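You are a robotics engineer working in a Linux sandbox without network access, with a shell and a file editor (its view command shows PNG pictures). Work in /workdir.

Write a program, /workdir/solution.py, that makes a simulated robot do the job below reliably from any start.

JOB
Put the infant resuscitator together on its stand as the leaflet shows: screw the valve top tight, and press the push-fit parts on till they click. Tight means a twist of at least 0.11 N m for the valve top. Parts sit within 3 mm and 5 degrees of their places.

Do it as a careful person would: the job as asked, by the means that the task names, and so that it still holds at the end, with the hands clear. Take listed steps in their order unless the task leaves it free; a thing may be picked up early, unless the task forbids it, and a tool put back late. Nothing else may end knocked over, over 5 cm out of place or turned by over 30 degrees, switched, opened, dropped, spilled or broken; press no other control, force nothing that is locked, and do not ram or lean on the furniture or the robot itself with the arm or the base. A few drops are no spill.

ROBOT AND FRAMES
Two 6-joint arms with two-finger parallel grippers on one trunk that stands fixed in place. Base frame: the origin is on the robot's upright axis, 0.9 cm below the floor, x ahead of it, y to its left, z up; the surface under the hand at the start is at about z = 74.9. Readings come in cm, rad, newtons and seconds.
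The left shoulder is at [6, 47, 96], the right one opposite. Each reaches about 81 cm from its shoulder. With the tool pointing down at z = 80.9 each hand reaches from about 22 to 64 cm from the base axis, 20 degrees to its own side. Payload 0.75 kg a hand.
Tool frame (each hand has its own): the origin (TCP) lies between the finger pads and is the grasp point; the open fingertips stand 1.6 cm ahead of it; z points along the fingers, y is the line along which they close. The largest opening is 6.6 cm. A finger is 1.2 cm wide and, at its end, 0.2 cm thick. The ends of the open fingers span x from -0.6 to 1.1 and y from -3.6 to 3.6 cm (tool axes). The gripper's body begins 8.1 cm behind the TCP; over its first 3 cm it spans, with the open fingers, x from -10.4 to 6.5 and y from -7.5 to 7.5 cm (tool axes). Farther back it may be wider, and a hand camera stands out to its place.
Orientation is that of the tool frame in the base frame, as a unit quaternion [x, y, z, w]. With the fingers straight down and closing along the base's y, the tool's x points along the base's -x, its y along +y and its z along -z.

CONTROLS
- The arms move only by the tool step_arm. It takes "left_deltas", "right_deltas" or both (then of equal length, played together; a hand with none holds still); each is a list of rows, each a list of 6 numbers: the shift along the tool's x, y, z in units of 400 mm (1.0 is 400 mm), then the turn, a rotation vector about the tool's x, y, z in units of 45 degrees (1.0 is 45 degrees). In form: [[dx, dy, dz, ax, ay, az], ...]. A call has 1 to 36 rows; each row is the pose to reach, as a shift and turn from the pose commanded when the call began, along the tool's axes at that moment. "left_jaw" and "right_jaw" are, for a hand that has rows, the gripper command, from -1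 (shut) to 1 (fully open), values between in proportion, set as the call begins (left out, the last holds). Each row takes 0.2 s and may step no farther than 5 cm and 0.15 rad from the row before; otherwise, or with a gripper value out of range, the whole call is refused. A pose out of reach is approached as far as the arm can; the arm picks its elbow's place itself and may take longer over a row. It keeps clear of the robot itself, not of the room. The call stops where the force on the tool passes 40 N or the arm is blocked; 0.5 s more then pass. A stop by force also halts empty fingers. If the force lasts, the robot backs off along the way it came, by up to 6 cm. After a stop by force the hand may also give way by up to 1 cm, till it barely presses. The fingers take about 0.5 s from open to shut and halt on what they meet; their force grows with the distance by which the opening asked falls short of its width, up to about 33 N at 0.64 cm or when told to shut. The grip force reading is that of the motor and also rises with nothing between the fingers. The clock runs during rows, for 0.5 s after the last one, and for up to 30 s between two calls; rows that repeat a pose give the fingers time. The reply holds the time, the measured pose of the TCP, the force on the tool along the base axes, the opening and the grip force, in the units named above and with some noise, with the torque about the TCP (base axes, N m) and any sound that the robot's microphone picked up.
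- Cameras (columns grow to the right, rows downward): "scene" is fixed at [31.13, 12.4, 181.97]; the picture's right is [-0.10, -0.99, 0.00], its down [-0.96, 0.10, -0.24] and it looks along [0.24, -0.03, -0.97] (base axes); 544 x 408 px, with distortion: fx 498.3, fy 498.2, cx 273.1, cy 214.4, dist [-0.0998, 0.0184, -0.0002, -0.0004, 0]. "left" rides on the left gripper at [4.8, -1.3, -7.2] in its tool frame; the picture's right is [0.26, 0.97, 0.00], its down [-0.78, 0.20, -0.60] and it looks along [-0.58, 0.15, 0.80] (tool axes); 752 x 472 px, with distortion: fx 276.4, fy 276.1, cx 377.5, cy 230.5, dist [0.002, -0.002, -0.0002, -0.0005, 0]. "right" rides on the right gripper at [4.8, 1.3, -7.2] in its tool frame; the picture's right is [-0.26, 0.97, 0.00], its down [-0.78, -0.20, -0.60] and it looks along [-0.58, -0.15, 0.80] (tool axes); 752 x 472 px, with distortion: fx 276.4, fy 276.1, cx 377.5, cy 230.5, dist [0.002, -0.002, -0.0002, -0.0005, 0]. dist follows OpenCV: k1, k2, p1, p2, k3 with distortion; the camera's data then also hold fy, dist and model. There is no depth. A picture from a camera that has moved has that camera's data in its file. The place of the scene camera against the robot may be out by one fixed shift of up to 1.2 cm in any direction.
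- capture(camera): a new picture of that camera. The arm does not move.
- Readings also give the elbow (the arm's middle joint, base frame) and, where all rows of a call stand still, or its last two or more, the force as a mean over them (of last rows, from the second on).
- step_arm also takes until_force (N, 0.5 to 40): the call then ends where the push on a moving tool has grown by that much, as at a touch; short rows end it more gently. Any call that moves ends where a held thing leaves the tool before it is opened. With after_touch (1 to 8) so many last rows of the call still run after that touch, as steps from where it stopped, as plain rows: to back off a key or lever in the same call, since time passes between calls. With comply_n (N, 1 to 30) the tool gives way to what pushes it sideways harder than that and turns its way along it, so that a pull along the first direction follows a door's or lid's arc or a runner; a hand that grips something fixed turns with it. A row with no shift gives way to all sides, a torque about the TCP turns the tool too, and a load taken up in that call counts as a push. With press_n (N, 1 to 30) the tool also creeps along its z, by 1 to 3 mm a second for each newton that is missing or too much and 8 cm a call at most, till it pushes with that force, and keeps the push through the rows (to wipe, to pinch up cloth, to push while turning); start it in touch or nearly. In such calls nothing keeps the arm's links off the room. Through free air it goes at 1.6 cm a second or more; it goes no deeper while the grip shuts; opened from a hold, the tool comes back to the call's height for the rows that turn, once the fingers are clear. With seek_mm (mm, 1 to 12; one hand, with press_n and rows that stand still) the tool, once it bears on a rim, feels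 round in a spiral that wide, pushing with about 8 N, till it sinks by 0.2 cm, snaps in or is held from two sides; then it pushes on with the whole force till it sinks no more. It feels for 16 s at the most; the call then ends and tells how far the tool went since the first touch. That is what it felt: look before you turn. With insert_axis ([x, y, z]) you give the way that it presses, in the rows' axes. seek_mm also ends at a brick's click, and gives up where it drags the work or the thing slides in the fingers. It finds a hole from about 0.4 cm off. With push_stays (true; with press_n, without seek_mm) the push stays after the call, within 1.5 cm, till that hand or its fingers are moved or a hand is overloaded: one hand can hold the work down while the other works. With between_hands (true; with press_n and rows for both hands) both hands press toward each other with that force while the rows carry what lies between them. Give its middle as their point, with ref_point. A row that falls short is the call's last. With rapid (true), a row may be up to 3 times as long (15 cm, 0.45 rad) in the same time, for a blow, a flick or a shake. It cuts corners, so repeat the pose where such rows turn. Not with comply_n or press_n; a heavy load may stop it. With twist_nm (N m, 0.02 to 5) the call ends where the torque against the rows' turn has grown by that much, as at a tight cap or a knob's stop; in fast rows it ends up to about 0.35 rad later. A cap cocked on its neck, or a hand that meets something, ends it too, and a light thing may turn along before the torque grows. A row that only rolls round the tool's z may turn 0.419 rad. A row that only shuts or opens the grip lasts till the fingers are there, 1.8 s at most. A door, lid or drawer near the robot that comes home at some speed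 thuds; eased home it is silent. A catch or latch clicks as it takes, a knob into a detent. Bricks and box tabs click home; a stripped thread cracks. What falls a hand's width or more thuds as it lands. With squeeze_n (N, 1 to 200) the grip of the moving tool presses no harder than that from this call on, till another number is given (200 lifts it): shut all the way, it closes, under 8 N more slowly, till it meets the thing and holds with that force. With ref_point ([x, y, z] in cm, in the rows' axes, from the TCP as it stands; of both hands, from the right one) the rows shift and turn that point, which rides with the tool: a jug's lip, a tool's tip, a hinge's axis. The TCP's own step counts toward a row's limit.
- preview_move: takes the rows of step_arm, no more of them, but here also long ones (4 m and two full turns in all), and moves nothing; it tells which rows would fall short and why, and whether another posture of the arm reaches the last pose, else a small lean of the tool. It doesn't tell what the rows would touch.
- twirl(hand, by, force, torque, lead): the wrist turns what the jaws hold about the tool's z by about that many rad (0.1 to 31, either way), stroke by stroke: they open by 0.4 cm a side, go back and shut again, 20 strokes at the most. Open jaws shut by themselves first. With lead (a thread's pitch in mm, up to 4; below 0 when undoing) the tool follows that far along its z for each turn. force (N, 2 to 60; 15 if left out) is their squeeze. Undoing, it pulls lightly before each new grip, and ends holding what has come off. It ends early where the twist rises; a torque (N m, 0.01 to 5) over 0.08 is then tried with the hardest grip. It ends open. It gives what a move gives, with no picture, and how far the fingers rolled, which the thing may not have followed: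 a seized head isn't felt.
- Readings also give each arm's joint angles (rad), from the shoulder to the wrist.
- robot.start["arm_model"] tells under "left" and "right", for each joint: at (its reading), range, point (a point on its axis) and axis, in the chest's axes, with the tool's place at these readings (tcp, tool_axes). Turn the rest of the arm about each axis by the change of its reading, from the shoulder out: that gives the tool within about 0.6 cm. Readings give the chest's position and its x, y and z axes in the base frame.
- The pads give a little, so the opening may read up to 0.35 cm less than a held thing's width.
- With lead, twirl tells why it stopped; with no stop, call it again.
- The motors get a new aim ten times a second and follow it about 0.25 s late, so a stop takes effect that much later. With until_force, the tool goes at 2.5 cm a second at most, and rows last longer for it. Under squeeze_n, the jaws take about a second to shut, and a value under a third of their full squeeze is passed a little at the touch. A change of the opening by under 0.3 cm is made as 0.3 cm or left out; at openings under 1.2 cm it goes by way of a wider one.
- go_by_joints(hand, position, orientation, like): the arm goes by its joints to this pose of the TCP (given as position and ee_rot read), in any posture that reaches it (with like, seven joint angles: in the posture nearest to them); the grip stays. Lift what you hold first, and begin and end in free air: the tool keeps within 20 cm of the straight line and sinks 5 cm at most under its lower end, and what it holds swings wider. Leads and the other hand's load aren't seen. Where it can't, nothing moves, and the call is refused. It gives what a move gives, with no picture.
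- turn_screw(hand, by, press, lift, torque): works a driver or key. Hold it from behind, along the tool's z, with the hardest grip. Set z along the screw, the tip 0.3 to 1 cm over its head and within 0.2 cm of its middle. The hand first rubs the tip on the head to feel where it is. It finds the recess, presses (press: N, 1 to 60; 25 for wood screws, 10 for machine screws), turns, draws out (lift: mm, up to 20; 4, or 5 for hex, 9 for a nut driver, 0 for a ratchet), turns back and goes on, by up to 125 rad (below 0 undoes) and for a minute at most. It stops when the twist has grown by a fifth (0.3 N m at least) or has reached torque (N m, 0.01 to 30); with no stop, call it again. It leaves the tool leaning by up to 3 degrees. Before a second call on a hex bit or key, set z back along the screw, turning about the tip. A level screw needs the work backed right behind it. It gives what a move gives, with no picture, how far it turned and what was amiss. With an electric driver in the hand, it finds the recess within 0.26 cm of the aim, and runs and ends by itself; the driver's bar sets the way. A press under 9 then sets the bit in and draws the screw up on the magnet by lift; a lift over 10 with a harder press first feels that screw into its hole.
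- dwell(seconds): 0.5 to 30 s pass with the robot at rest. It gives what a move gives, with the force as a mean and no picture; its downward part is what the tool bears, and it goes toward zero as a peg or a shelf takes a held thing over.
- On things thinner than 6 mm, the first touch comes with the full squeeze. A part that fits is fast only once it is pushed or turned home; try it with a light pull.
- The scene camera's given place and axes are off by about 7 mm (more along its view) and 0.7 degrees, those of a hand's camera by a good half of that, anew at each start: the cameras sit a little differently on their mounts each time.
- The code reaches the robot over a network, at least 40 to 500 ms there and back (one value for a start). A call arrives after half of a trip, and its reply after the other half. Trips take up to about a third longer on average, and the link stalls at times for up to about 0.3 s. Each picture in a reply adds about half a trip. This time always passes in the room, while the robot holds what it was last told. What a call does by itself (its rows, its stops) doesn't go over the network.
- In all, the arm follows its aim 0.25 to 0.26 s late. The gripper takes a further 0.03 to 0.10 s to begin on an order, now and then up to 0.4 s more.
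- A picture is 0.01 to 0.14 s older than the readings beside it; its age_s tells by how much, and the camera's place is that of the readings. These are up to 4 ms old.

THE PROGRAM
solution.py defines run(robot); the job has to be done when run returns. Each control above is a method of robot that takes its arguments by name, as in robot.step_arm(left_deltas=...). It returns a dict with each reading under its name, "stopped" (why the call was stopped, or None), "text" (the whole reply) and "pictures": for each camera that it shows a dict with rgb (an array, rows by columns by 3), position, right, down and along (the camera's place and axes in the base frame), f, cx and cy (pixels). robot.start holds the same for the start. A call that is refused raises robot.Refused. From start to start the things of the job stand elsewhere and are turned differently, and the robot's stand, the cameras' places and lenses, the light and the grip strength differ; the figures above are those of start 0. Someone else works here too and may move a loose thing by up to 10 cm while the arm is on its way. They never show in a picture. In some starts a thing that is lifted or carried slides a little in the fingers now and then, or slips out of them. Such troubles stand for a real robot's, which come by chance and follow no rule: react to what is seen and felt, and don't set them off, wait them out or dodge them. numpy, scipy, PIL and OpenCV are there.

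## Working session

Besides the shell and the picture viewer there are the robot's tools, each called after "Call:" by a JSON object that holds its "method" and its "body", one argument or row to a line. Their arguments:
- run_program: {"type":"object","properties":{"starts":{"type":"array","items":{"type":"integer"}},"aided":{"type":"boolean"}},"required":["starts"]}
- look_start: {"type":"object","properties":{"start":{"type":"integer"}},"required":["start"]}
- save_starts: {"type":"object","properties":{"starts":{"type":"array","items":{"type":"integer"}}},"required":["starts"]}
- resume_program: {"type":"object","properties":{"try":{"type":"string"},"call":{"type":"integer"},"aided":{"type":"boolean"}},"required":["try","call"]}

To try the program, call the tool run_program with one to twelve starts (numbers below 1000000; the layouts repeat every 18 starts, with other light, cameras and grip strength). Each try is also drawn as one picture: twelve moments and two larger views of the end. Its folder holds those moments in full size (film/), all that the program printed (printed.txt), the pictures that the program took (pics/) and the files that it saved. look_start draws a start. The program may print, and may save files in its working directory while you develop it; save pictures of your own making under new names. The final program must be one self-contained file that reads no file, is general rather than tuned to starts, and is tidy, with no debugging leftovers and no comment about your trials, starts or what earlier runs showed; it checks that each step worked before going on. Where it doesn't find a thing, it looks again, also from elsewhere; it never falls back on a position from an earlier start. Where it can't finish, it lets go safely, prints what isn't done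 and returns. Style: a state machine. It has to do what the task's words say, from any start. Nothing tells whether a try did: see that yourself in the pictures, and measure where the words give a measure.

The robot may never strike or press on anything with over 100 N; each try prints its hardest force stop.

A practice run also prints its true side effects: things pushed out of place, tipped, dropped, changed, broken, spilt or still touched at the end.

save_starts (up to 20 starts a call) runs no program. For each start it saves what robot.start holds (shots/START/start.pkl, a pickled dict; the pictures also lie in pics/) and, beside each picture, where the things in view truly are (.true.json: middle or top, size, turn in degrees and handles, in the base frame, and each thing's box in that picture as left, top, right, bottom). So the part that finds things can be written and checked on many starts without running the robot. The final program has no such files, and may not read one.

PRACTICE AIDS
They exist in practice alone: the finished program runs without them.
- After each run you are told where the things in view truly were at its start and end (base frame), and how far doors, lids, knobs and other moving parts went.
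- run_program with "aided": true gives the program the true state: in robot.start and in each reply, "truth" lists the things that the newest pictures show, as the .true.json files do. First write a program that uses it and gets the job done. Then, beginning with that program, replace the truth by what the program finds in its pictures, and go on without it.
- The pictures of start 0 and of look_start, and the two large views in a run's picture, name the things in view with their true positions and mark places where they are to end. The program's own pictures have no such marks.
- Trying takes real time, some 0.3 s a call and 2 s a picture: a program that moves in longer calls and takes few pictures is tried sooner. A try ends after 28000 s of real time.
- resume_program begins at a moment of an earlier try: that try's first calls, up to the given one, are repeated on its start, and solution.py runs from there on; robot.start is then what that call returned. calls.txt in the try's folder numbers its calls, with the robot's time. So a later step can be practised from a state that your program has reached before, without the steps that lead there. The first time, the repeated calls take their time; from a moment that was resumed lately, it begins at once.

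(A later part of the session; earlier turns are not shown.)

```bash
cd /workdir; cat src/h_job.py
```

```text
# ---------------------------------------------------------------------------------------------
# The job
# ---------------------------------------------------------------------------------------------

YAWS = np.radians(np.arange(0, 360, 10))
TILTS = np.radians(np.arange(-180, 180, 5))
ROLL = np.eye(6)[5]
# Where a hand surveys the table from: how far ahead and outward, and its turn inward and tilt.
LOOKOUTS = [(25, 30, 0, -0.15), (36, 18, 0.5, 0.1), (42, 28, 0, 0.05), (48, 34, 0, 0.25), (36, 42, -0.15, 0)]
TIGHT = 0.2                     # N m as the motor reads it; the wrist's own friction is about 0.03 of that
SLID = [0.25, 0.05, 0.25, 0.05, 0.12, 0.05]                      # how far a part may have shifted in the fingers
BY_THE_SIDE = Grip(1.45, 4.0, 5.4, bite=0.5)                     # on the valve body, clear of the bag and the thread


class Job:
    """A state machine: each state is a method that does one step, checks it and returns the next state.

    survey > calibrate > choose_spot (> pull_stand), then for each part in the leaflet's order
    approach (> search) > pick > carry (> put_down) > align > insert > release > check, where a push
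    fit adds push (> press_home) and the valve top adds steady > screw; at last square_up > finish.
    Trouble in any state leads to recover, and too much of it to give_up.
    """

    def __init__(self, robot):
        self.link = Link(robot)
        self.world = World(self.link)
        self.things, self.hands = self.world.things, self.world.hands
        self.to_do = list(LEAFLET_ORDER)
        self.tries = collections.Counter()
        self.hand, self.grip, self.seat, self.spot = self.hands[0], None, None, None
        self.tight = False

    def run(self, state):
        while state:
            state = self.step(state)

    def step(self, state):
        try:
            return state()
        except Trouble as trouble:
            print(f"{state.__name__}: {trouble}")
            return self.recover if self.may_try("recover", 10) and not isinstance(trouble, Hopeless) else self.give_up

    def may_try(self, what, times):
        """Counts an attempt at something, for the part that is being mounted."""
        self.tries[what, len(self.to_do)] += 1
        return self.tries[what, len(self.to_do)] <= times

    # What the states share

    @property
    def kind(self):
        return self.to_do[0] if self.to_do else None

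    @property
    def part(self):
        return self.things.get(self.kind)

    @property
    def held(self):
        return self.part and self.part.parent is self.hand

    @property
    def fast(self):
        """Whether the part has clicked home or is screwed tight."""
        return {"push": self.link.clicks > 0, "screw": self.tight, "lay": False}[self.kind.fit]

    @property
    def tower(self):
        return [self.things[kind] for kind in [STAND] + LEAFLET_ORDER if kind not in self.to_do]

    def astray(self):
        """The part's pose on its seat."""
        return inv(self.seat) @ self.part.pose_on(self.things[self.kind.on])

    def height(self):
        return self.astray()[2, 3]

    def foot(self):
        """The held part's foot in the tool's frame."""
        return self.part.pose_on(self.hand)[:3, 3]

    def goal(self, height):
        """The tool's pose that puts the held part so far above its seat."""
        return self.things[self.kind.on].pose @ self.seat @ shift(z=height) @ inv(self.part.pose_on(self.hand))

    def sees(self, hand, thing, *others):
        picture = hand.look()
        for other in others:
            self.world.measure(picture, other)
        return self.world.measure(picture, thing).seen

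    def shake_tower(self):
        """The tower stands loosely in the socket, so it may lean and turn whenever it is touched."""
        if HOUSING not in self.to_do:
            self.things[HOUSING].loosen([0.05, 0.05, 0.03, 0.008, 0.008, FIXED if BODY in self.to_do else 0.1])

    def watch(self):
        """Measures the part and the top of the tower with both hands' cameras; tells if the part was seen."""
        return any([self.sees(hand, self.part, *self.tower[-5:]) for hand in (self.hand.other, self.hand)])

    def holds(self):
        """Whether the part is still felt or seen between the fingers; if it is seen, it is measured there."""
        gap = self.hand.arm.gap
        if gap < min(0.3 * self.grip.width - 0.15, 0.5):
            return False
        for spread in (0.3, 1.0, 3.0):
            self.part.loosen(spread * np.array(SLID))
            if self.sees(self.hand, self.part):
                return True
        return gap > 0.18

    def reach(self, hand, thing, held, q, opening):
        """Brings the open fingers down round a thing, making sure on the way that it is still there."""
        hand.travel(hand.arm.ik(raised(thing.pose @ held, 5), q), jaw=opening)
        for rise in (5, 2):
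            if rise < 5:
                hand.line(raised(thing.pose @ held, rise))
            if not self.sees(hand, thing):
                raise Trouble(f"the {thing.kind.name} is no longer where it was")
        hand.correct(raised(thing.pose @ held, 2), tolerance=0.12)
        hand.arrive(thing.pose @ held)

    # Getting ready

    def sweep(self):
        """A search in new pictures: from the scene camera and from each free hand, a little elsewhere every time."""
        if not self.may_try("search", 7):
            raise Hopeless("there is nowhere else to look")
        count = self.tries["search", len(self.to_do)] - 1
        aside = shift(*(count > 0) * spin(Z, 2.4 * count)[:2, 0] * [3, 7])
        for hand in self.hands:
            hand.park()
        pictures = [self.world.look("scene")]
        for hand in [self.hand.other] if self.held else self.hands:
            for x, y, turn, tilt in LOOKOUTS:
                q = hand.arm.ik(aside @ shift(x, hand.outward * y, 109) @ pointing(-hand.outward * turn, tilt), hand.rest)
                if Space(hand).clearance(q, OPEN) > 2:
                    hand.travel(q.clip(hand.arm.low + 0.08, hand.arm.high - 0.08), jaw=OPEN)
                    pictures.append(hand.look())
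            hand.park()
        return Search(self.world, pictures)

    def survey(self):
        for hand in self.hands:
            hand.arm.anchor()
            self.world.measure_fingers(hand.look(), hand)
            hand.arm.follow([hand.rest])
        return self.search

    def search(self):
        self.sweep().find_all(self.to_do)
        if not self.part:
            return self.search
        return self.calibrate if self.kind is HOUSING else self.approach

    def calibrate(self):
        """Looks at the stand from several sides, which shows how the arms' readings err."""
        stand = self.things[STAND]
        for hand in self.hands:
            seen = 0
            for distance, elevation, bearing in ((24, 0.7, 0.7), (22, 0.7, -0.7), (18, 1.3, 0)):
                hand.view(stand.centre, distance, elevation, bearing)
                seen += self.sees(hand, stand, *self.world.near(hand.pose[:3, 3], 25, stand))
            hand.park()
            if seen < 2:
                raise Trouble("the stand is no longer where it was")
        return self.choose_spot

    def choose_spot(self):
        """Finds a free place for the stand where a hand can stand upright above the valve top."""
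        stand = self.things[STAND]
        here = stand.centre[:2]
        spots = here + np.stack(grid(np.arange(-24, 25), np.arange(-24, 25)), 1)
        spots = spots[norm(spots - here, axis=1).argsort()]
        left, right = (norm(spots - hand.arm.shoulder[:2], axis=1) for hand in self.hands)
        cost = (0.3 * (left - 60).clip(0) ** 2 + 0.3 * (right - 58).clip(0) ** 2
                + 4 * (np.minimum(left, right) - 54).clip(0) ** 2 + 0.3 * norm(spots - here, axis=1))
        others = [thing for thing in self.world.everything if thing is not stand]
        others = cKDTree(np.vstack([put(thing.pose, thing.kind.skin)[:, :2] for thing in others]))
        plate = put(stand.pose, STAND.skin[(np.abs(STAND.skin).max(1) > 7) & (STAND.skin[:, 2] < 0.1)])[:, :2] - here
        room = min(others.query(plate + here)[0].min() - 0.1, 1.5)
        i = next(i for i in cost.argsort() if i == 0 or (
            self.world.inland(plate + spots[i]).min() > 1
            and others.query(plate + np.linspace(here, spots[i], 12)[:, None], distance_upper_bound=2)[0].min() > room))
        dbg(here, spots[i], left[i], right[i], cost[0], cost[i])
        if cost[0] - cost[i] < 15 or not self.may_try("pull", 3):
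            return self.approach
        self.spot = spots[i]
        return self.pull_stand

    def pull_stand(self):
        """Takes the stand by the wall of its socket and slides it, bearing some of its weight."""
        stand, grip = self.things[STAND], STAND.grip
        way = np.r_[self.spot - stand.centre[:2], 0]
        yaw, tilt = grid(YAWS, np.radians(np.arange(0, 41, 5)))
        holds = grip.pose(yaw, tilt)
        plans = []
        for hand in self.hands:
            space = Space(hand, [stand])
            q, cost = space.from_above(stand.pose @ holds, grip.opening, 5)
            cost += space.cost(hand.arm.ik(shift(*way) @ stand.pose @ holds, q), grip.opening) + 2 * tilt ** 2
            lever = abs(np.cross(stand.centre - hand.arm.shoulder, unit(way))[2])
            plans.append((cost.min() + lever / 60, hand, holds[cost.argmin()], q[cost.argmin()]))
        cost, hand, held, q = min(plans, key=lambda plan: plan[0])
        if np.isinf(cost):
            return self.approach
        self.hand = hand
        self.reach(hand, stand, held, q, grip.opening)
        hand.arm.set_jaw(0)
        start, extra = hand.pose, np.zeros(6)
        hand.arm.urge = np.array([0, -1, -1, 0, 0, 0])
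        hand.arm.glide(hand.bearing(start, 4 * UP))
        for share in [*np.linspace(0, 1, int(norm(way) / 2.5) + 2)[1:], 1, 1]:
            pose = shift(*way * share) @ start
            if hand.arm.glide(hand.bearing(pose, 4 * UP + 4 * unit(way)) + extra, 6):
                break
            extra[0] = np.clip(extra[0] + 0.7 * (hand.arm.ik(pose, q) - hand.q)[0], -0.08, 0.08)
        hand.relax()
        hand.arm.set_jaw(grip.opening)
        moved = shift(*(put(hand.pose, TIP) - put(start, TIP))[:2])
        self.world.note(STAND, moved @ stand.pose, 1.0)
        hand.line(shift(z=5) @ hand.pose)
        self.find_stand(hand)
        return self.choose_spot

    def find_stand(self, hand):
        stand = self.things[STAND]
        hand.view(stand.centre, 22, 0.8)
        picture = hand.look()
        if not (self.world.measure(picture, stand).seen
                or self.world.measure(picture, self.world.note(STAND, stand.pose, 2.0)).seen):
            self.sweep().find_stand()
        hand.park()

    # Fetching a part

    def approach(self):
        """Takes a close look at the part and at what lies round it, and another if it is not where it was."""
        if not self.part:
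            return self.search
        was, axis, count = self.part.centre, self.part.pose[:3, 2], self.tries["look", len(self.to_do)]
        self.hand = hand = min(self.hands, key=lambda hand: norm(was - hand.arm.shoulder))
        hand.other.park()
        broadside = wrap(2 * (azimuth(axis) - azimuth(was - hand.arm.shoulder)) + np.pi) / 2
        hand.view(was, 16 + self.kind.size, 1.0, 0.7 * np.sin(2.1 * count) + 0.8 * broadside * (self.kind is LIMITER))
        picture, around = hand.look(), self.world.near(was, 18, *self.tower)
        Search(self.world, [picture]).find_again([thing for thing in around if thing.parent is self.world.table])
        if self.part and norm(self.part.centre - was) < 0.8:
            self.world.mind_knob(picture, self.part)
            return self.pick
        self.world.false_leads[self.kind].append(was)
        return self.approach if self.may_try("look", 30) and count % 3 < 2 else self.search

    def seats(self):
        """The poses that the part may end in, one for each turn about the tower's axis that the leaflet allows."""
        base = self.things[self.kind.on].pose @ self.kind.seat
        if self.kind is BODY:
            yaws = heading(self.things[STAND].pose) + np.arange(4) * np.pi / 2
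            x, y, _ = self.hands[1].arm.shoulder - base[:3, 3]
            yaws = yaws[np.abs(wrap(yaws - np.arctan2(y, x))) < 0.9]
        elif self.kind is DIVERTER:
            yaws = heading(self.things[BODY].pose) + np.array([np.pi])
        else:
            yaws = YAWS
        return base @ spin(Z, yaws - heading(base))

    def plan_hold(self, hand, grip):
        """The cost, tool pose and posture of the best way to hold the part, both to take it and to mount it."""
        kind, pose = self.kind, self.part.pose
        step = 10 if abs(pose[2, 2]) > 0.9 else 5
        yaw, tilt = grid(np.radians(np.arange(0, 360, step)) + np.arctan2(pose[2, 1], pose[2, 0]), TILTS)
        holds = grip.pose(yaw, tilt)
        slant = np.abs((pose @ holds)[:, 2, 1])
        fair = (slant < 0.66) & (lean(pose @ holds) > np.pi - 1.1)
        holds, tilt = holds[fair], tilt[fair]
        q, cost = Space(hand, [self.part], bare=self.part).from_above(pose @ holds, grip.opening, 5)
        if np.isinf(cost).all():
            return np.inf, None, None
        space, mounting = Space(hand, [self.part]), np.full(len(holds), np.inf)
        if not kind.round:
            mounting = np.min([space.from_above(seat @ holds, grip.opening, kind.rise)[1] for seat in self.seats()], 0)
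        elif not grip.endwise:
            for each in np.unique(tilt[np.isfinite(cost)]):
                poses = shift(z=kind.drop) @ self.seats() @ grip.pose(0, each)
                mounting[tilt == each] = space.from_above(poses, grip.opening, kind.rise)[1].min()
        cost += np.minimum(mounting + 0.5 * np.sin(tilt) ** 2, 10 + 5 * np.abs(tilt)) + 4 * slant[fair]
        dbg('hold', hand.side, cost.min(), np.degrees(tilt[cost.argmin()]), slant[fair][cost.argmin()], q[cost.argmin()])
        return cost.min(), holds[cost.argmin()], q[cost.argmin()]

    def pick(self):
        part = self.part
        for hand, grip in itertools.product((self.hand, self.hand.other), (self.kind.grip, *self.kind.spares)):
            cost, held, q = self.plan_hold(hand, grip)
            if np.isfinite(cost):
                break
        else:
            raise Trouble(f"the {self.kind.name} cannot be taken where it is")
        self.hand, self.grip = hand, grip
        hand.other.park()
        self.reach(hand, part, held, q, grip.opening)
        hand.arm.shut()
        pose = part.pose_on(hand)
        part.settle(hand, shift(y=grip.off - put(pose, grip.height * UP)[1]) @ pose, 0.5 * np.array(SLID))
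        hand.line(raised(hand.pose, 5))
        if not self.holds():
            raise Trouble(f"the {self.kind.name} did not come along")
        return self.carry

    def carry(self):
        """Brings the part above its seat, and the other hand's camera beside it."""
< truncated lines 314-315 >
...ts()
        poses = shift(z=kind.drop) @ seats @ inv(part.pose_on(hand))
        q, cost = Space(hand, [part]).from_above(poses, self.grip.width + 1, kind.rise)
        if np.isinf(cost.min()) or self.grip.endwise:
            return self.put_down
        self.seat, low = inv(self.things[kind.on].pose) @ seats[cost.argmin()], q[cost.argmin()]
        high = hand.arm.ik(self.goal(kind.drop + kind.rise), low)
        hand.travel(high)
        hand.other.view(put(seats[0], kind.entry * UP), 15, 0.4, also=[(low, OPEN), (high, OPEN)])
        return self.align

    def put_down(self):
        """Sets the part down on a free spot, turned as nearly as it is to be mounted, to take it afresh."""
        hand, part = self.hand, self.part
        hand.other.park()
        spots = self.world.free_spots(hand, self.kind.size + 3)[:6]
        which, yaw, tilt = grid(range(len(spots)), YAWS[::2], np.radians(np.arange(-60, 61, 5)))
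        held = part.pose_on(hand)
        lying = pointing(yaw, tilt) @ held
        lying[:, :3, 3] = spots[which] - lying[:, :3, :3] @ self.kind.centre
        lying[:, 2, 3] = spots[which, 2] + 0.25 - (lying[:, 2, :3] @ self.kind.skin.T).min(1)
        poses = lying @ inv(held)
        q, cost = Space(hand, [part]).from_above(poses, self.grip.opening, 4)
        seat = self.seats()[0]
        turn = heading(lying) - azimuth(spots[which] - hand.arm.shoulder)
        if not self.kind.round:
            cost += np.abs(wrap(turn - heading(seat) + azimuth(seat[:3, 3] - hand.arm.shoulder)))
        best = (cost + 5 * lean(lying)).argmin()
        if np.isinf(cost[best]) or not self.may_try("put down", 6):
            raise Trouble(f"there is no place to set the {self.kind.name} down")
        hand.travel(hand.arm.ik(raised(poses[best], 4), q[best]))
        hand.arrive(poses[best])
        hand.arm.set_jaw(self.grip.opening)
        self.world.let_fall(part)
        hand.withdraw()
        return self.approach

    # Mounting it

    def align(self):
        hand, kind = self.hand, self.kind
        if not self.holds():
            raise Trouble(f"the {kind.name} has left the fingers")
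        self.shake_tower()
        picture = hand.other.look()
        if not any([self.world.measure(picture, thing).seen for thing in self.tower]):
            raise Trouble("the stand is no longer where it was")
        if not kind.round:
            self.part.loosen(0.3 * np.array(SLID) + np.r_[0, 0, 0, 0.12 * np.abs(self.part.pose_on(hand)[:3, 2])])
        self.watch()
        if self.world.mind_knob(picture, self.part) and self.may_try("turn round", 3):
            return self.carry
        hand.line(self.goal(kind.entry + 0.7), 0.15)
        self.watch()
        return self.insert

    def lower(self, depth, beside):
        """Lowers the part in short steps, keeping it over its seat, until it is so deep or bears on something."""
        hand, stalls = self.hand, 0
        while self.height() > depth + 0.1 and stalls < 3:
            height = self.height()
            threading = abs(height - self.kind.narrows - 0.2) < 0.6
            if not stalls:
                hand.correct(beside @ self.goal(height), self.foot(), 0.06 if threading else 0.15, free=False)
            step = min(0.3 if threading else 0.6, height - depth + 0.1) + 0.12 * stalls
            hand.line(beside @ self.goal(height - step), 0.1, free=False)
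            stalls = stalls + 1 if self.height() > height - 0.06 else 0
            dbg('lower', stalls, self.astray()[:3, 3], hand.arm.gap, self.link.reply[hand.side + '_ft_force'][2])

    def insert(self):
        """Lowers the part onto its seat; where it catches on a rim, it is lifted and aimed a little aside."""
        hand, kind = self.hand, self.kind
        count = self.tries["insert", len(self.to_do)]
        beside = shift(*spin(Z, 2.4 * count)[:2, 0] * 0.035 * np.sqrt(max(count - 1, 0)))
        for depth in sorted({max(kind.narrows - 0.5, kind.drop), kind.drop}, reverse=True):
            self.lower(depth, beside)
            self.shake_tower()
            if not self.holds():
                raise Trouble(f"the {kind.name} has left the fingers")
            self.watch()
            dbg('seen', self.astray()[:3, 3], np.degrees(lean(self.astray())))
            if self.height() > min(depth + 1.1, kind.narrows - 0.22) or lean(self.astray()) > 0.2:
                hand.line(shift(z=kind.entry + 1.0 - self.height()) @ hand.pose, 0.15)
                if not self.may_try("insert", 20):
                    raise Trouble(f"the {kind.name} does not go on")
                return self.carry if count % 3 == 2 or lean(self.astray()) > 0.1 else self.align
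        return {"push": self.push, "screw": self.steady, "lay": self.release}[kind.fit]

    def push(self):
        """Pushes the part home, as hard as it can be pushed without sliding in the fingers."""
        hand = self.hand
        hand.press(self.goal(0), self.foot(), 0.55 * hand.arm.grip_force)
        return self.release

    def release(self):
        hand, kind = self.hand, self.kind
        hand.relax()
        hand.arm.set_jaw(kind.grip.opening)
        self.part.settle(self.things[kind.on], self.seat, [0.1, 0.1, 0.3, 0.05, 0.05, FIXED if kind.round else 0.1])
        hand.withdraw()
        return self.check

    def check(self):
        """Goes on to the next part only if this one is seen in its place and has clicked, where it should."""
        kind = self.kind
        self.things[STAND].loosen([0.1, 0.1, 0.01, 0.001, 0.001, 0.01])
        self.shake_tower()
        seen = self.watch()
        if not seen and not self.fast:
            self.hand.view(self.part.centre, 16, 0.7)
            seen = self.sees(self.hand, self.part) or self.world.measure_above(self.hand.look(), self.part)
        seated = norm(self.astray()[:3, 3]) < 0.28 and lean(self.astray()) < 0.08
        dbg('CHECK', kind.name, seen, self.fast, self.astray()[:3, 3], np.degrees(lean(self.astray())), np.degrees(heading(self.astray())), truth(kind))
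        if self.fast or (seen and seated and kind.fit == "lay"):
            self.to_do.pop(0)
            self.link.clicks = self.world.whim = 0
            return self.approach if self.to_do else self.square_up
        if not seen:
            self.world.forget(kind)
            raise Trouble(f"the {kind.name} did not stay on")
        if kind.fit == "screw" and self.height() < kind.narrows - 0.2:
            return self.hold_body
        if kind.ledge and self.height() < kind.narrows - 0.2 and self.may_try("press", 4):
            return self.press_home
        if not self.may_try("take off", 4):
            raise Trouble(f"the {kind.name} does not go home")
        return self.approach

    def press_home(self):
        """Presses on the part from above with both fingertips."""
        hand, part, (radius, height) = self.hand, self.part, self.kind.ledge
        hand.other.park()
        opening = max(2 * radius - 0.2, 0)
        yaw, tilt = grid(YAWS, np.radians(np.arange(-55, 56, 5)))
        presses = shift(z=height + 0.5) @ pointing(yaw, tilt) @ shift(-TIP[0] - 0.4 * np.sign(tilt), 0, -TIP[2])
        q, cost = Space(hand).from_above(part.pose @ presses, opening, 5)
        best = (cost + tilt ** 2).argmin()
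        if np.isinf(cost[best]):
            raise Trouble(f"the {self.kind.name} cannot be pressed from above")
        self.reach(hand, part, presses[best], q[best], opening)
        hand.press(shift(z=-0.5) @ part.pose @ presses[best], TIP, 34 if self.kind.fit == "push" else 6)
        hand.line(shift(z=2) @ hand.pose)
        hand.withdraw()
        return self.check

    def steady(self):
        """The hand that is farther off takes the valve body from the side, so that it cannot turn along."""
        body = self.things[BODY]
        self.hand.press(self.goal(0), self.foot(), 6)
        self.hand.relax()
        self.hand.arm.set_jaw(TOP.grip.opening)
        self.part.loosen([0.05, 0.05, 0.1, 0.02, 0.02, FIXED], body)
        self.hand, helper = sorted(self.hands, key=lambda hand: norm(body.centre - hand.arm.shoulder))
        return self.hold_body

    def upright_on_top(self):
        """The posture, with the wrist not rolled, that holds the valve top most nearly along its axis."""
        arm, foot = self.hand.arm, self.part.pose[:3, 3]
        x, y, _ = foot - arm.shoulder
        poses = pointing(np.arctan2(y, x), np.radians(np.arange(60))) @ shift(z=-TIP[2])
        q = arm.ik(shift(*foot + TOP.grip.height * UP) @ poses, self.hand.rest)
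        return q[(self.hand.room(q)[:, 2] > 0).argmax()]

    def hold_body(self):
        hand, helper, body = self.hand, self.hand.other, self.things[BODY]
        upright = self.upright_on_top()
        if norm(hand.pose[:3, 3] - self.part.centre) > 3:
            helper.withdraw()
            helper.park()
            hand.travel(hand.arm.ik(hand.arm.fk(upright) @ shift(5, 0, -1), upright), jaw=TOP.grip.opening)
            self.sees(hand, self.part, body)
            hand.line(hand.arm.fk(self.upright_on_top()))
        rolls = [(upright + roll * ROLL, OPEN) for roll in np.arange(-3, 3.1, 0.4)]
        yaw, tilt, side = grid(YAWS, np.radians(np.arange(75, 121, 5)), (-1, 1))
        holds = BY_THE_SIDE.pose(yaw, tilt * side)
        poses = body.pose @ holds
        q, cost = Space(helper, also=rolls).postures(poses, BY_THE_SIDE.opening, *(poses @ shift(z=z) for z in (-2, -4, -6)))
        if np.isinf(cost.min()):
            raise Trouble("the valve body cannot be held")
        held, q = holds[cost.argmin()], q[cost.argmin()]
        helper.travel(helper.arm.ik(body.pose @ held @ shift(z=-6), q), jaw=BY_THE_SIDE.opening)
        self.shake_tower()
        for back in (2.5, 0):
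            if not self.sees(helper, body):
                raise Trouble("the valve body is no longer where it was")
            helper.line(body.pose @ held @ shift(z=-back), 0.2)
        helper.arrive(body.pose @ held)
        helper.arm.shut()
        if abs(helper.arm.gap - BY_THE_SIDE.width) > 0.6:
            raise Trouble("the fingers missed the valve body")
        return self.screw

    def twist(self, more):
        replies = [self.link.reply] + [self.link.call("dwell", seconds=0.5) for _ in range(more)]
        return np.mean([reply[self.hand.side + "_torque"][2] for reply in replies])

    def screw(self):
        """One stroke of the wrist, or less if the twist shows that the valve top is tight."""
        hand, arm, top = self.hand, self.hand.arm, self.part
        if not self.may_try("stroke", 12):
            raise Trouble("the valve top does not get tight")
        arm.set_jaw(TOP.grip.opening)
        top.settle(self.things[BODY], shift(z=self.height()) @ self.seat, [0.03, 0.03, 0.2, 0.01, 0.01, FIXED])
        q = hand.as_read(arm.ik(raised(hand.pose, 0.4), hand.q))
        arm.follow([q, q * (1 - ROLL) - 2.75 * ROLL])
        self.shake_tower()
        self.watch()
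        pose = arm.fk(self.upright_on_top() * (1 - ROLL) + hand.q * ROLL)
        hand.arrive(pose, TIP * UP)
        if abs(hand.above(pose)) > 0.35:
            return self.screw
        arm.shut(20)
        dbg('stroke', self.astray()[:3, 3], np.degrees(np.pi - lean(pose)), truth(TOP), truth(BODY))
        if abs(arm.gap - TOP.grip.width) > 0.5:
            raise Trouble("the fingers missed the valve top")
        aim = hand.bearing(hand.pose, -3 * UP)
        for angle in np.arange(0.3, 5.5, 0.3):
            if arm.drive([aim + angle * ROLL] * 2):
                break
            if self.twist(0) > TIGHT - 0.03 and self.twist(5) > TIGHT:
                dbg('tight', angle, self.twist(5), self.height())
                self.tight = self.height() < 0.35
                if self.tight:
                    return self.let_go
        return self.screw

    def let_go(self):
        """The other hand lets go of the valve body, after pressing it home again if it has popped loose."""
        helper = self.hand.other
        self.hand.relax()
        if self.link.clicks < 0:
            helper.press(helper.pose, TIP, 26)
        helper.relax()
        helper.arm.set_jaw(BY_THE_SIDE.opening)
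        helper.line(helper.pose @ shift(z=-6))
        return self.release

    # Ending

    def square_up(self):
        """Turns the whole resuscitator in the socket until its side arm is square to the stand, as in the leaflet."""
        hand, body = self.hand, self.things[BODY]
        hand.other.park()
        askew = wrap(4 * (heading(body.pose) - heading(self.things[STAND].pose))) / 4
        dbg('askew', np.degrees(askew), truth(BODY), truth(STAND))
        if abs(askew) < 0.05 or not self.may_try("square up", 2):
            return self.finish
        limiter, grip = self.things[LIMITER], LIMITER.grip
        holds = grip.pose(*grid(YAWS, TILTS[np.abs(TILTS) < 1.6]))
        q, cost = Space(hand, [limiter]).from_above(limiter.pose @ holds, grip.opening, 5)
        if np.isinf(cost.min()):
            return self.finish
        self.reach(hand, limiter, holds[cost.argmin()], q[cost.argmin()], grip.opening)
        hand.arm.set_jaw(0, 6)
        hand.line(body.pose @ spin(Z, -askew) @ inv(body.pose) @ hand.pose, 0.1)
        hand.arm.set_jaw(grip.opening)
        housing = self.things[HOUSING]
        housing.settle(housing.parent, housing.pose_on(housing.parent) @ spin(Z, -askew), [0.1, 0.1, 0.05, 0.01, 0.01, 0.1])
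        hand.withdraw()
        hand.view(body.centre, 18, 0.6)
        self.sees(hand, *self.tower)
        return self.square_up

    def finish(self):
        for hand in (self.hand, self.hand.other):
            hand.park()
        print("The resuscitator is put together.")

    def recover(self):
        """Gets the hands clear, keeping hold of the part if it is still held, and looks where the stand is."""
        self.world.whim = min(self.world.whim + 1, 3)
        for hand in self.hands:
            hand.arm.anchor()
        if self.held and self.fast:
            return self.release
        if self.held and not self.holds():
            self.world.forget(self.kind)
        for hand in [self.hand.other] if self.held else self.hands:
            hand.get_clear()
        if STAND not in self.things:
            return self.search
        self.find_stand(self.hand.other)
        if not self.to_do:
            return self.square_up
        if self.part and self.part.parent in self.tower:
            return self.check
        return self.carry if self.held else self.calibrate if self.kind is HOUSING else self.approach

    def give_up(self):
        steps = [self.put_down] if self.held else []
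        self.tries.clear()
        for step in steps + [hand.get_clear for hand in self.hands]:
            try:
                step()
            except Trouble as trouble:
                print(f"give_up: {trouble}")
        print("Not done:", ", ".join(f"mounting the {kind.name}" for kind in self.to_do) or "squaring up")


def run(robot):
    job = Job(robot)
    job.run(job.survey)
```

```bash
cd /workdir; sed -n 310,318p src/h_job.py; cat src/f_world.py
```

```text
        return self.carry

    def carry(self):
        """Brings the part above its seat, and the other hand's camera beside it."""
        hand, kind, part = self.hand, self.kind, self.part
        seats = self.seats()
        poses = shift(z=kind.drop) @ seats @ inv(part.pose_on(hand))
        q, cost = Space(hand, [part]).from_above(poses, self.grip.width + 1, kind.rise)
        if np.isinf(cost.min()) or self.grip.endwise:


# ---------------------------------------------------------------------------------------------
# The robot's picture of its surroundings
# ---------------------------------------------------------------------------------------------

FIXED = 1e-3
GRIPPER_BODY = [block((-2.7, 2.7), (-7.5, 7.5), (-12.5, -8.5), 0.2), block((-12, -3), (-2.6, 2.6), (-15, -10), 0.2),
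                block((-3, 3), (-3.5, 3.5), (-22, -12.5), 0.2)]
UPPER_ARM, FOREARM = [block((-8, 3), (-4, 4), (0, 33))], [block((-3, 32), (-4, 4), (-3.5, 3.5))]
AROUND = unit([v for v in itertools.product((-1, 0, 1), repeat=3) if any(v)])


@functools.lru_cache(64)
def fingers(gap, margin):
    return [finger_piece(FINGER[a:b], gap, side, margin) for side in (-1, 1) for a, b in ((0, 2), (1, 5), (4, 6))]


class Fingertip(Hull):
    """The end of a finger; only its silhouette short of the cut is a true edge."""

    def edges(self, eye, step):
        points, ways, rim = super().edges(eye, step)
        keep = rim & (points[:, 2] > FINGER[1][0] + 0.1)
        return points[keep], ways[keep], rim[keep]


class World:
    """The table, the things on it and the hands, as far as the pictures have shown them."""

    def __init__(self, link):
        self.link, self.estimate = link, Estimate()
        self.hands = [Hand(self, arm) for arm in link.arms]
        pictures = link.reply["pictures"]
        self.cameras = {"scene": Thing(self.estimate, None, None, camera_pose(pictures["scene"]), [1.0] * 3 + [0.01] * 3)}
        for hand in self.hands:
            mount = inv(hand.arm.fk(hand.arm.q)) @ camera_pose(pictures[hand.side])
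            self.cameras[hand.side] = Thing(self.estimate, None, hand, mount, [0.35, 0.3, 0.45] + [0.004] * 3)
        self.whites = {name: white_of(pictures[name]["rgb"]) for name in self.cameras}
        self.table = Thing(self.estimate, None, None, shift(z=74.0), [FIXED, FIXED, 1.2, 5e-4, 5e-4, 1e-4])
        self.things, self.furniture = {}, []
        self.false_leads = collections.defaultdict(list)     # where a close look did not bear a kind out
        self.edge = np.eye(4)   # a frame on the table's front edge, with x pointing inward
        self.whim = 0           # how much chance has a say in plans, so that one that failed is not just repeated
        self.dice = np.random.default_rng(0)

    @property
    def everything(self):
        return [*self.things.values(), *self.furniture]

    def near(self, point, distance, *but):
        return [thing for thing in self.things.values() if thing not in but and norm(thing.centre - point) < distance]

    def inland(self, spots):
        """How far places are from the table's front edge."""
        return (spots[..., :2] - self.edge[:2, 3]) @ self.edge[:2, 0]

    def floor(self, spots):
        """The height of the table, a tray or the stand's plate at these places."""
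        height = np.zeros(np.shape(spots)[:-1])
        for thing in self.everything:
            if thing.kind in (TRAY, STAND):
                *half, top = thing.kind.solids[thing.kind is STAND].corners.max(0)
                on_it = (np.abs((spots[..., :2] - thing.pose[:2, 3]) @ thing.pose[:2, :2]) < half).all(-1)
                height = np.where(on_it, top, height)
        return self.table.pose[2, 3] + height

    def free_spots(self, hand, room):
        """Places to set something down with that much room round it, the handiest first."""
        spots = np.stack(grid(np.arange(20.0, 70, 3), np.arange(-60.0, 61, 3)), 1)
        spots = np.c_[spots, self.floor(spots)]
        cloud = [put(thing.pose, np.vstack(thing.kind.skins[thing.kind is TRAY:]))[:, :2]
                 for thing in self.everything if thing.parent is not hand]
        free = np.minimum(cKDTree(np.vstack(cloud)).query(spots[:, :2])[0], self.inland(spots) - 4)
        cost = (np.abs(norm((spots - hand.arm.shoulder)[:, :2], axis=1) - 52) + 0.2 * norm(spots - hand.pose[:3, 3], axis=1)
                + 10 * (room - free).clip(0) - 10 * (spots[:, 2] - self.table.pose[2, 3]))
        return spots[cost.argsort()]

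    def look(self, camera):
        self.estimate.tidy()
        for hand in self.hands:
            hand.renew_play()
        picture = Picture(self.link.picture(camera), self.cameras[camera], self.whites[camera])
        for hand in self.hands:
            links = np.linalg.inv(hand.arm.links(hand.q)) @ picture.pose
            if hand.side == camera:
                picture.arms.append((fingers(hand.arm.gap, 0.09), links[6]))
            else:
                picture.arms += [(fingers(hand.arm.gap, 0.2) + GRIPPER_BODY, links[6]),
                                 (UPPER_ARM, links[1]), (FOREARM, links[2])]
        return picture

    def screens(self, picture, but=None):
        """All that may hide a thing in this picture."""
        eye = picture.pose
        return picture.arms + [(thing.kind.solids, inv(thing.pose) @ eye) for thing in self.everything
                               if thing is not but and thing.kind is not TRAY]

    def expect(self, picture, thing):
        """A thing's pose in a picture's camera frame, and the covariance of that."""
        pose, rates = self.estimate.relative(picture.chain, thing.chain())
        return pose, rates @ self.estimate.covariance @ rates.T + np.diag([0.03 ** 2] * 3 + [0.002 ** 2] * 3)

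    def measure(self, picture, thing, strict=False):
        """Fits a thing to a picture; if it is there, the estimate takes that in."""
        shape = thing.kind
        if thing.parent in self.hands and shape.grip.soft:
            arm = thing.parent.arm
            shape = shape.squashed(thing.pose_on(thing.parent)[1, :3], arm.gap + 0.003 * arm.grip_force)
        fit = track(picture, shape, *self.expect(picture, thing), self.screens(picture, thing))
        if fit.quality > 0.58 and fit.share > 0.7 if strict else fit.seen:
            self.estimate.add(as_sighting(fit, picture, shape, thing.chain()))
        return fit

    def measure_above(self, picture, part):
        """Looks for a part that may have stuck on the way down to its seat; tells if it is there."""
        pose, doubt = self.expect(picture, part)
        screens = self.screens(picture, part)
        quality, rise = max((track(picture, part.kind, pose @ shift(z=rise), doubt, screens).quality, rise)
                            for rise in np.arange(0.5, part.kind.entry + 0.7, 0.5))
        if quality > 0.55:
            part.settle(part.parent, part.pose_on(part.parent) @ shift(z=rise), [0.2, 0.2, 0.3, 0.1, 0.1, 0.1])
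        return quality > 0.55 and self.measure(picture, part).seen

    def mind_knob(self, picture, part):
        """The limiter's ends have much the same edges, so the knob's colour decides; tells if they were mixed up."""
        if part.kind is not LIMITER:
            return False
        pose, screens = inv(picture.pose) @ part.pose, self.screens(picture, part)
        votes = []
        for this, that in itertools.permutations([pose, pose @ END_FOR_END]):
            points = put(this, LIMITER_KNOB)
            stands_out = picture.shows(points, screens) & picture.shows(3 * points, [(LIMITER.solids, inv(that))])
            votes.append(np.mean(stands_out * (likeness(picture.tints(picture.pixels(points)[None]), LIMITER.colour) - 0.5)))
        mixed_up = votes[1] > votes[0] + 0.1
        if mixed_up:
            part.settle(part.parent, part.pose_on(part.parent) @ END_FOR_END, [0.1, 0.1, 0.1, 0.05, 0.05, FIXED])
        dbg('knob', *votes)
        return mixed_up

    def measure_fingers(self, picture, hand):
        """Finds how a hand's camera sits, from the open fingers in its picture."""
        tips = Kind("fingers", [Fingertip(finger_piece(FINGER[:2], hand.arm.gap, side).corners) for side in (-1, 1)])
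        expected, doubt = self.expect(picture, hand)
        outline = Outline(picture, tips, expected, spacing=6.0)
        shifts = np.stack(grid(*[np.arange(-1.3, 1.31, 0.1)] * 3), 1)
        pixels = picture.pixels(put(expected, outline.points + shifts[:, None]))
        light, dark = (np.log(picture.colours(pixels + k * outline.normals).mean(2).clip(0) + 20) for k in (3, -3))
        start = expected @ shift(*shifts[np.sqrt(np.abs(light - dark)).mean(1).argmax()])
        fit = snap(picture, tips, start, expected, doubt, (), (4.0, 2.5, 1.5, 1.0, 0.7))
        if fit.quality > 0.7:
            self.estimate.add(as_sighting(fit, picture, tips, hand.chain()))
        return fit.quality > 0.7

    def let_fall(self, part):
        """Notes that a part which was let go just above the ground now rests on it."""
        rests, spot = np.concatenate(part.kind.rests), part.centre
        axes = slice(2 if part.kind.round else 0, 3)
        nearest = rests[(rests * part.pose)[:, :3, axes].sum((1, 2)).argmax()]
        self.note(part.kind, shift(*spot[:2], self.floor(spot)) @ nearest, 0.5)

    def note(self, kind, pose, spread):
        """Notes that a thing rests on the table or in a tray, about so near this pose in the base frame."""
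        upright = abs(pose[2, 2]) > 0.99
        spread = [spread, spread, 0.03 if upright else 0.1, 0.002, 0.002, FIXED if kind.round and upright else 0.15]
        pose = inv(self.table.pose) @ pose
        if kind in (TRAY, LEAFLET):
            self.furniture.append(Thing(self.estimate, kind, self.table, pose, spread))
            return self.furniture[-1]
        if kind in self.things:
            self.things[kind].settle(self.table, pose, spread)
        else:
            self.things[kind] = Thing(self.estimate, kind, self.table, pose, spread)
        return self.things[kind]

    def forget(self, *kinds):
        for thing in self.everything:
            if thing.kind in kinds:
                del self.estimate.current[thing]
                self.things.pop(thing.kind, None)
        self.furniture = [thing for thing in self.furniture if thing.kind not in kinds]


class Space:
    """What one hand has to keep clear of at this moment."""

    def __init__(self, hand, ignore=(), also=(), bare=None):
        world = hand.world
        self.hand, self.world = hand, world
        things = [thing for thing in world.everything if thing not in ignore]
        self.load = [put(thing.pose_on(hand), thing.kind.skin[::9]) for thing in things if thing.parent is hand]
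        cloud = [put(thing.pose, thing.kind.skin) for thing in things if thing.parent is not hand]
        cloud += [put(bare.pose, skin) for skin in bare.kind.skins[1:]] if bare else []
        for q, gap in [(hand.other.q, hand.other.arm.gap), *also]:
            centres, radii = hand.other.balls(q, gap)
            cloud.append((centres[:, None] + 1.45 * radii[:, None, None] * AROUND).reshape(-1, 3))
        self.cloud = cKDTree(np.vstack(cloud))

    def clearance(self, q, gap):
        centres, radii = self.hand.balls(q, gap, self.load)
        from_things = self.cloud.query(centres, distance_upper_bound=8)[0]
        from_trunk = np.maximum(centres[..., 0] - 17, centres[..., 2] - 85)
        return (np.minimum(np.minimum(from_things, from_trunk), centres[..., 2] - self.world.floor(centres)) - radii).min(-1)

    def cost(self, q, gap):
        """How awkward postures are; infinite for those out of reach or in collision."""
        room = self.hand.room(q)
        able = room.min(-1) > 0
        clear = np.full(able.shape, -1.0)
        clear[able] = self.clearance(q[able], gap)
        cost = (np.exp(-room.clip(0) / 0.25).sum(-1) + np.exp(-np.abs(q[..., 4]) / 0.25) + np.exp(-clear.clip(0) / 0.5)
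                + 0.15 * np.abs(np.sin(q[..., 3])) + 0.03 * np.abs(q[..., 5]) + 0.05 * np.abs(q[..., 3]))
        return np.where(clear > 0, cost, np.inf)

    def postures(self, poses, gap, *on_the_way):
        """For each tool pose the better posture and its cost: the worst of it and of the poses on the way to it."""
        best, least = 0.0, np.full(len(poses), np.inf)
        for wrist in ([0, 0, 0, 0, 900, 0], [0, 0, 0, 0, -900, 0]):
            q = self.hand.arm.ik(poses, np.array(wrist))
            cost = np.where(np.abs(q[:, 3]) < 2.0, 0.0, np.inf)
            for others in (poses, *on_the_way):
                left = np.isfinite(cost)
                there = self.hand.arm.ik(others[left], q[left])
                swing = np.abs(there - q[left]).max(1)
                cost[left] = np.maximum(cost[left], self.cost(there, gap) + swing ** 2)
            best, least = np.where((cost < least)[:, None], q, best), np.minimum(cost, least)
        return best, least - 0.1 * self.world.whim * self.world.dice.gumbel(size=len(least))

    def from_above(self, poses, gap, rise):
        return self.postures(poses, gap, raised(poses, rise), raised(poses, rise / 2.5))


class Hand(Tool):
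    """Moves a tool to true poses, clear of what is known to be around."""

    def __init__(self, world, arm):
        super().__init__(world.estimate, arm)
        self.world, self.side = world, arm.side
        self.outward = 1 if arm.side == "left" else -1
        self.rest = np.array([0.0, -0.35, 1.95, 0.0, 1.3, 0.0])

    @property
    def other(self):
        return next(hand for hand in self.world.hands if hand is not self)

    def look(self):
        return self.world.look(self.side)

    def room(self, q):
        """How far each joint is from the end of its range."""
        return np.minimum(q - self.offsets.value - self.arm.low, self.arm.high - q + self.offsets.value)

    def balls(self, q, gap, load=()):
        """Centres and radii of balls that cover the forearm, the gripper and its load, with a margin."""
        cuts = np.array(FINGER)[::-1]
        balls = [(x, y, -10.4, 3.0) for x in (-1, 1) for y in (-6, -3, 0, 3, 6)]
        balls += [(-5, 0, -12.5, 3.5), (-8.5, 0, -12.3, 4.6), (5.3, -1.4 * self.outward, -7.8, 2.2)]
        balls += [(0, 0, z, 4.8) for z in (-14, -17, -20)]
        for z in (1.35, 0.7, -0.2, -1.3, -2.7, -4.6, -6.8):
            x0, x1, inner, _, outer = (np.interp(z, cuts[:, 0], column) for column in cuts.T[1:])
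            r = max((outer - inner) / 2, 0.22)
            balls += [(x, side * (gap + inner + outer) / 2, z, r + 0.08 * (1.6 - z))
                      for x in np.linspace(x0 + r, x1 - r, 3) for side in (-1, 1)]
        balls = np.array(balls + [(*point, 0.4) for points in load for point in points])
        links = self.arm.links(q)
        forearm = np.outer(np.linspace(0, 25, 6), [1, 0, 0])
        centres = [points @ np.swapaxes(link[..., :3, :3], -1, -2) + link[..., None, :3, 3]
                   for points, link in ((balls[:, :3], links[6]), (forearm, links[2]))]
        return np.concatenate(centres, -2), np.r_[balls[:, 3], np.full(len(forearm), 5.5)]

    def ways(self, start, goal, detours):
        """Ways between two postures, the shortest first: straight, over the top, and by some random detours."""
        ends = []
        for q in (start, goal):
            inward = -spin(Z, q[0])[:3, 0]
            vias = [self.arm.ik(shift(*up * UP + back * inward) @ self.arm.fk(q), q)
                    for up, back in ((5, 2), (12, 6), (3, 12), (22, 14))]
            vias += list(q + self.world.dice.normal(0, 7 / LEVERS, (detours, 6)))
            ends.append([[]] + [[via] for via in vias if self.room(via).min() > 0])
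        folded = [np.r_[q[0], self.rest[1:]] for q in (start, goal)]
        ways = [np.array([start, *a, *middle, *b, goal]) for a in ends[0] for b in ends[1] for middle in ([], folded)]
        return sorted(ways, key=lambda way: (np.abs(np.diff(way, axis=0)) @ LEVERS).sum())

    def travel(self, goal, jaw=None):
        """Goes to a posture by the shortest way that is clear."""
        space = Space(self)
        gaps = {self.arm.gap, self.arm.gap if jaw is None else jaw}
        for wanted, detours in ((1.5, 0), (0.8, 0), (0.8, 15), (0.3, 15)):
            for way in self.ways(self.q, goal, detours):
                along = np.r_[0, (np.abs(np.diff(way, axis=0)) @ LEVERS).cumsum()]
                at = np.linspace(0, along[-1], int(along[-1] / 2) + 2)
                path = np.stack([np.interp(at, along, joint) for joint in way.T], 1)
                clear = np.min([space.clearance(path, gap) for gap in gaps], 0)
                needed = np.minimum(np.minimum(clear[0] + 0.03 * at, clear[-1] + 0.03 * at[::-1]) - 0.15, wanted)
                if (clear >= needed).all():
                    dbg('way', wanted, detours) if wanted < 1 else 0
                    return self.arm.follow([self.as_read(q) for q in way[1:]], jaw=jaw)
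        raise Trouble(f"no clear way for the {self.side} arm")

    def park(self):
        if np.abs(self.q - self.rest).max() > 0.1:
            self.travel(self.rest)

    def line(self, pose, pace=0.3, **options):
        """Goes straight to a pose."""
        q, start = self.q, self.pose
        step = between(start, pose)
        path = []
        for share in np.linspace(0, 1, int(norm(step * np.repeat([0.7, 10], 3))) + 2)[1:]:
            q = self.arm.ik(start @ change(share * step), q)
            if (self.room(q) < -np.array([0.04, 0.04, 0.12, 0.04, 0.04, 0.04])).any():
                raise Trouble(f"out of the {self.side} arm's reach")
            path.append(self.as_read(q))
        self.arm.follow(path, pace, **options)

    def withdraw(self):
        """Draws the open fingers off what they are round, by the easiest way that does not brush it."""
        angle = np.radians(np.arange(-90, 91, 15))
        far = np.array([[1.5], [3.0], [4.5]])
        poses = self.pose @ shift(far * np.sin(angle), 0, -far * np.cos(angle))
        q = self.arm.ik(poses, self.q)
        room = self.room(q).min(-1)
        cost = np.exp(-room / 0.05) + np.exp(-Space(self).clearance(q, self.arm.gap) / 0.3) + ((q - self.q) ** 2).max(-1)
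        self.line(poses[-1, (cost.sum(0) + 0.5 * angle ** 2 - 0.15 * poses[-1, :, 2, 3]).argmin()])

    def correct(self, pose, point=TIP, tolerance=0.08, free=True):
        """Brings a point of the tool right above or below its place in a pose, mostly by the wrist."""
        ease, behind = np.array([0.7, 0.3, 0.6, 4.0, 4.0, 0.0]), np.zeros(6)
        for _ in range(4):
            at = put(self.pose, point)
            miss = (put(pose, point) - at)[:2]
            if norm(miss) < tolerance:
                break
            rates = self.arm.rates(self.q, at)[:2] * ease
            q = self.arm.q + ease * (rates.T @ np.linalg.solve(rates @ rates.T + 50 * np.eye(2), miss))
            self.arm.follow([q + behind], 0.15, free)
            behind += 0.0 if free else 0.3 * (q - self.arm.q)

    def above(self, pose, point=TIP):
        """How far a point of the tool is above its place in a pose."""
        return put(self.pose, point)[2] - put(pose, point)[2]

    def arrive(self, pose, point=TIP):
        """Goes to a pose close by, in as many steps as it takes for a point of the tool to be there."""
        for short in (0.1, 0, 0, 0, 0):
            self.line(shift(z=short) @ pose, 0.15)
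            self.correct(pose, point)
            if abs(self.above(pose, point)) < 0.14:
                break

    def press(self, pose, point, most):
        """Pushes down toward a pose, ever harder, until something clicks."""
        clicks = self.arm.link.clicks
        for force in [4, *np.arange(4, most, 3), most]:
            above = self.above(pose, point)
            if self.arm.link.clicks > clicks or above < -0.6:
                break
            if self.arm.drive([self.bearing(shift(z=above) @ pose, -force * UP, point)] * 3):
                break
        dbg('press', force, put(self.pose, point) - put(pose, point), self.arm.link.reply[self.side + '_ft_force'])

    def bearing(self, pose, force, point=TIP):
        """Where to aim the motors so that the tool stands at a pose and pushes with a force at a point of it."""
        q = self.as_read(self.arm.ik(pose, self.q))
        load = force @ self.arm.rates(q, put(self.arm.fk(q), point))[:3]
        return q + self.arm.sag(q) + self.arm.urge * self.arm.friction + load / STIFFNESS

    def relax(self):
        """Stops pushing, without moving."""
        self.arm.urge = np.zeros(6)
        self.arm.glide(self.bearing(self.pose, -1.5 * UP))

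    def get_clear(self):
        """Lets go of whatever is between the fingers and goes to rest."""
        if Space(self).clearance(self.q, self.arm.gap) < 2:
            self.arm.set_jaw(min(self.arm.gap + 1.5, OPEN))
            self.withdraw()
        self.park()

    def view(self, point, distance=18.0, elevation=0.9, bearing=0.0, also=()):
        """Points the camera at a place: from about that far and high, and that much round from the arm's line."""
        camera = self.world.cameras[self.side].pose_on(self)[:3, 3]
        far, high, round_by, ahead = grid([0, 3, 6, 10, 16, 24], [-0.45, -0.3, -0.15, 0, 0.15, 0.3],
                                          [-0.6, -0.3, 0, 0.3, 0.6], [0.25, 0.6, 0.85])
        ray = unit(np.stack([-np.sin(ahead), np.full(len(far), 0.15 * self.outward), np.cos(ahead)], 1))
        x, y, _ = point - self.arm.shoulder
        poses = (shift(*point) @ pointing(np.arctan2(y, x) + bearing + round_by, np.pi / 2 - elevation - high - ahead)
                 @ shift(*-(camera + ray * (distance + far)[:, None]).T))
        q, cost = Space(self, also=also).postures(poses, OPEN, shift(z=-1.5) @ poses)
        cost += 0.07 * far + 4 * high ** 2 + 0.8 * round_by ** 2
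        if np.isinf(cost.min()):
            raise Trouble(f"the {self.side} camera cannot be brought to see {np.round(point)}")
        self.travel(q[cost.argmin()], jaw=OPEN)
```

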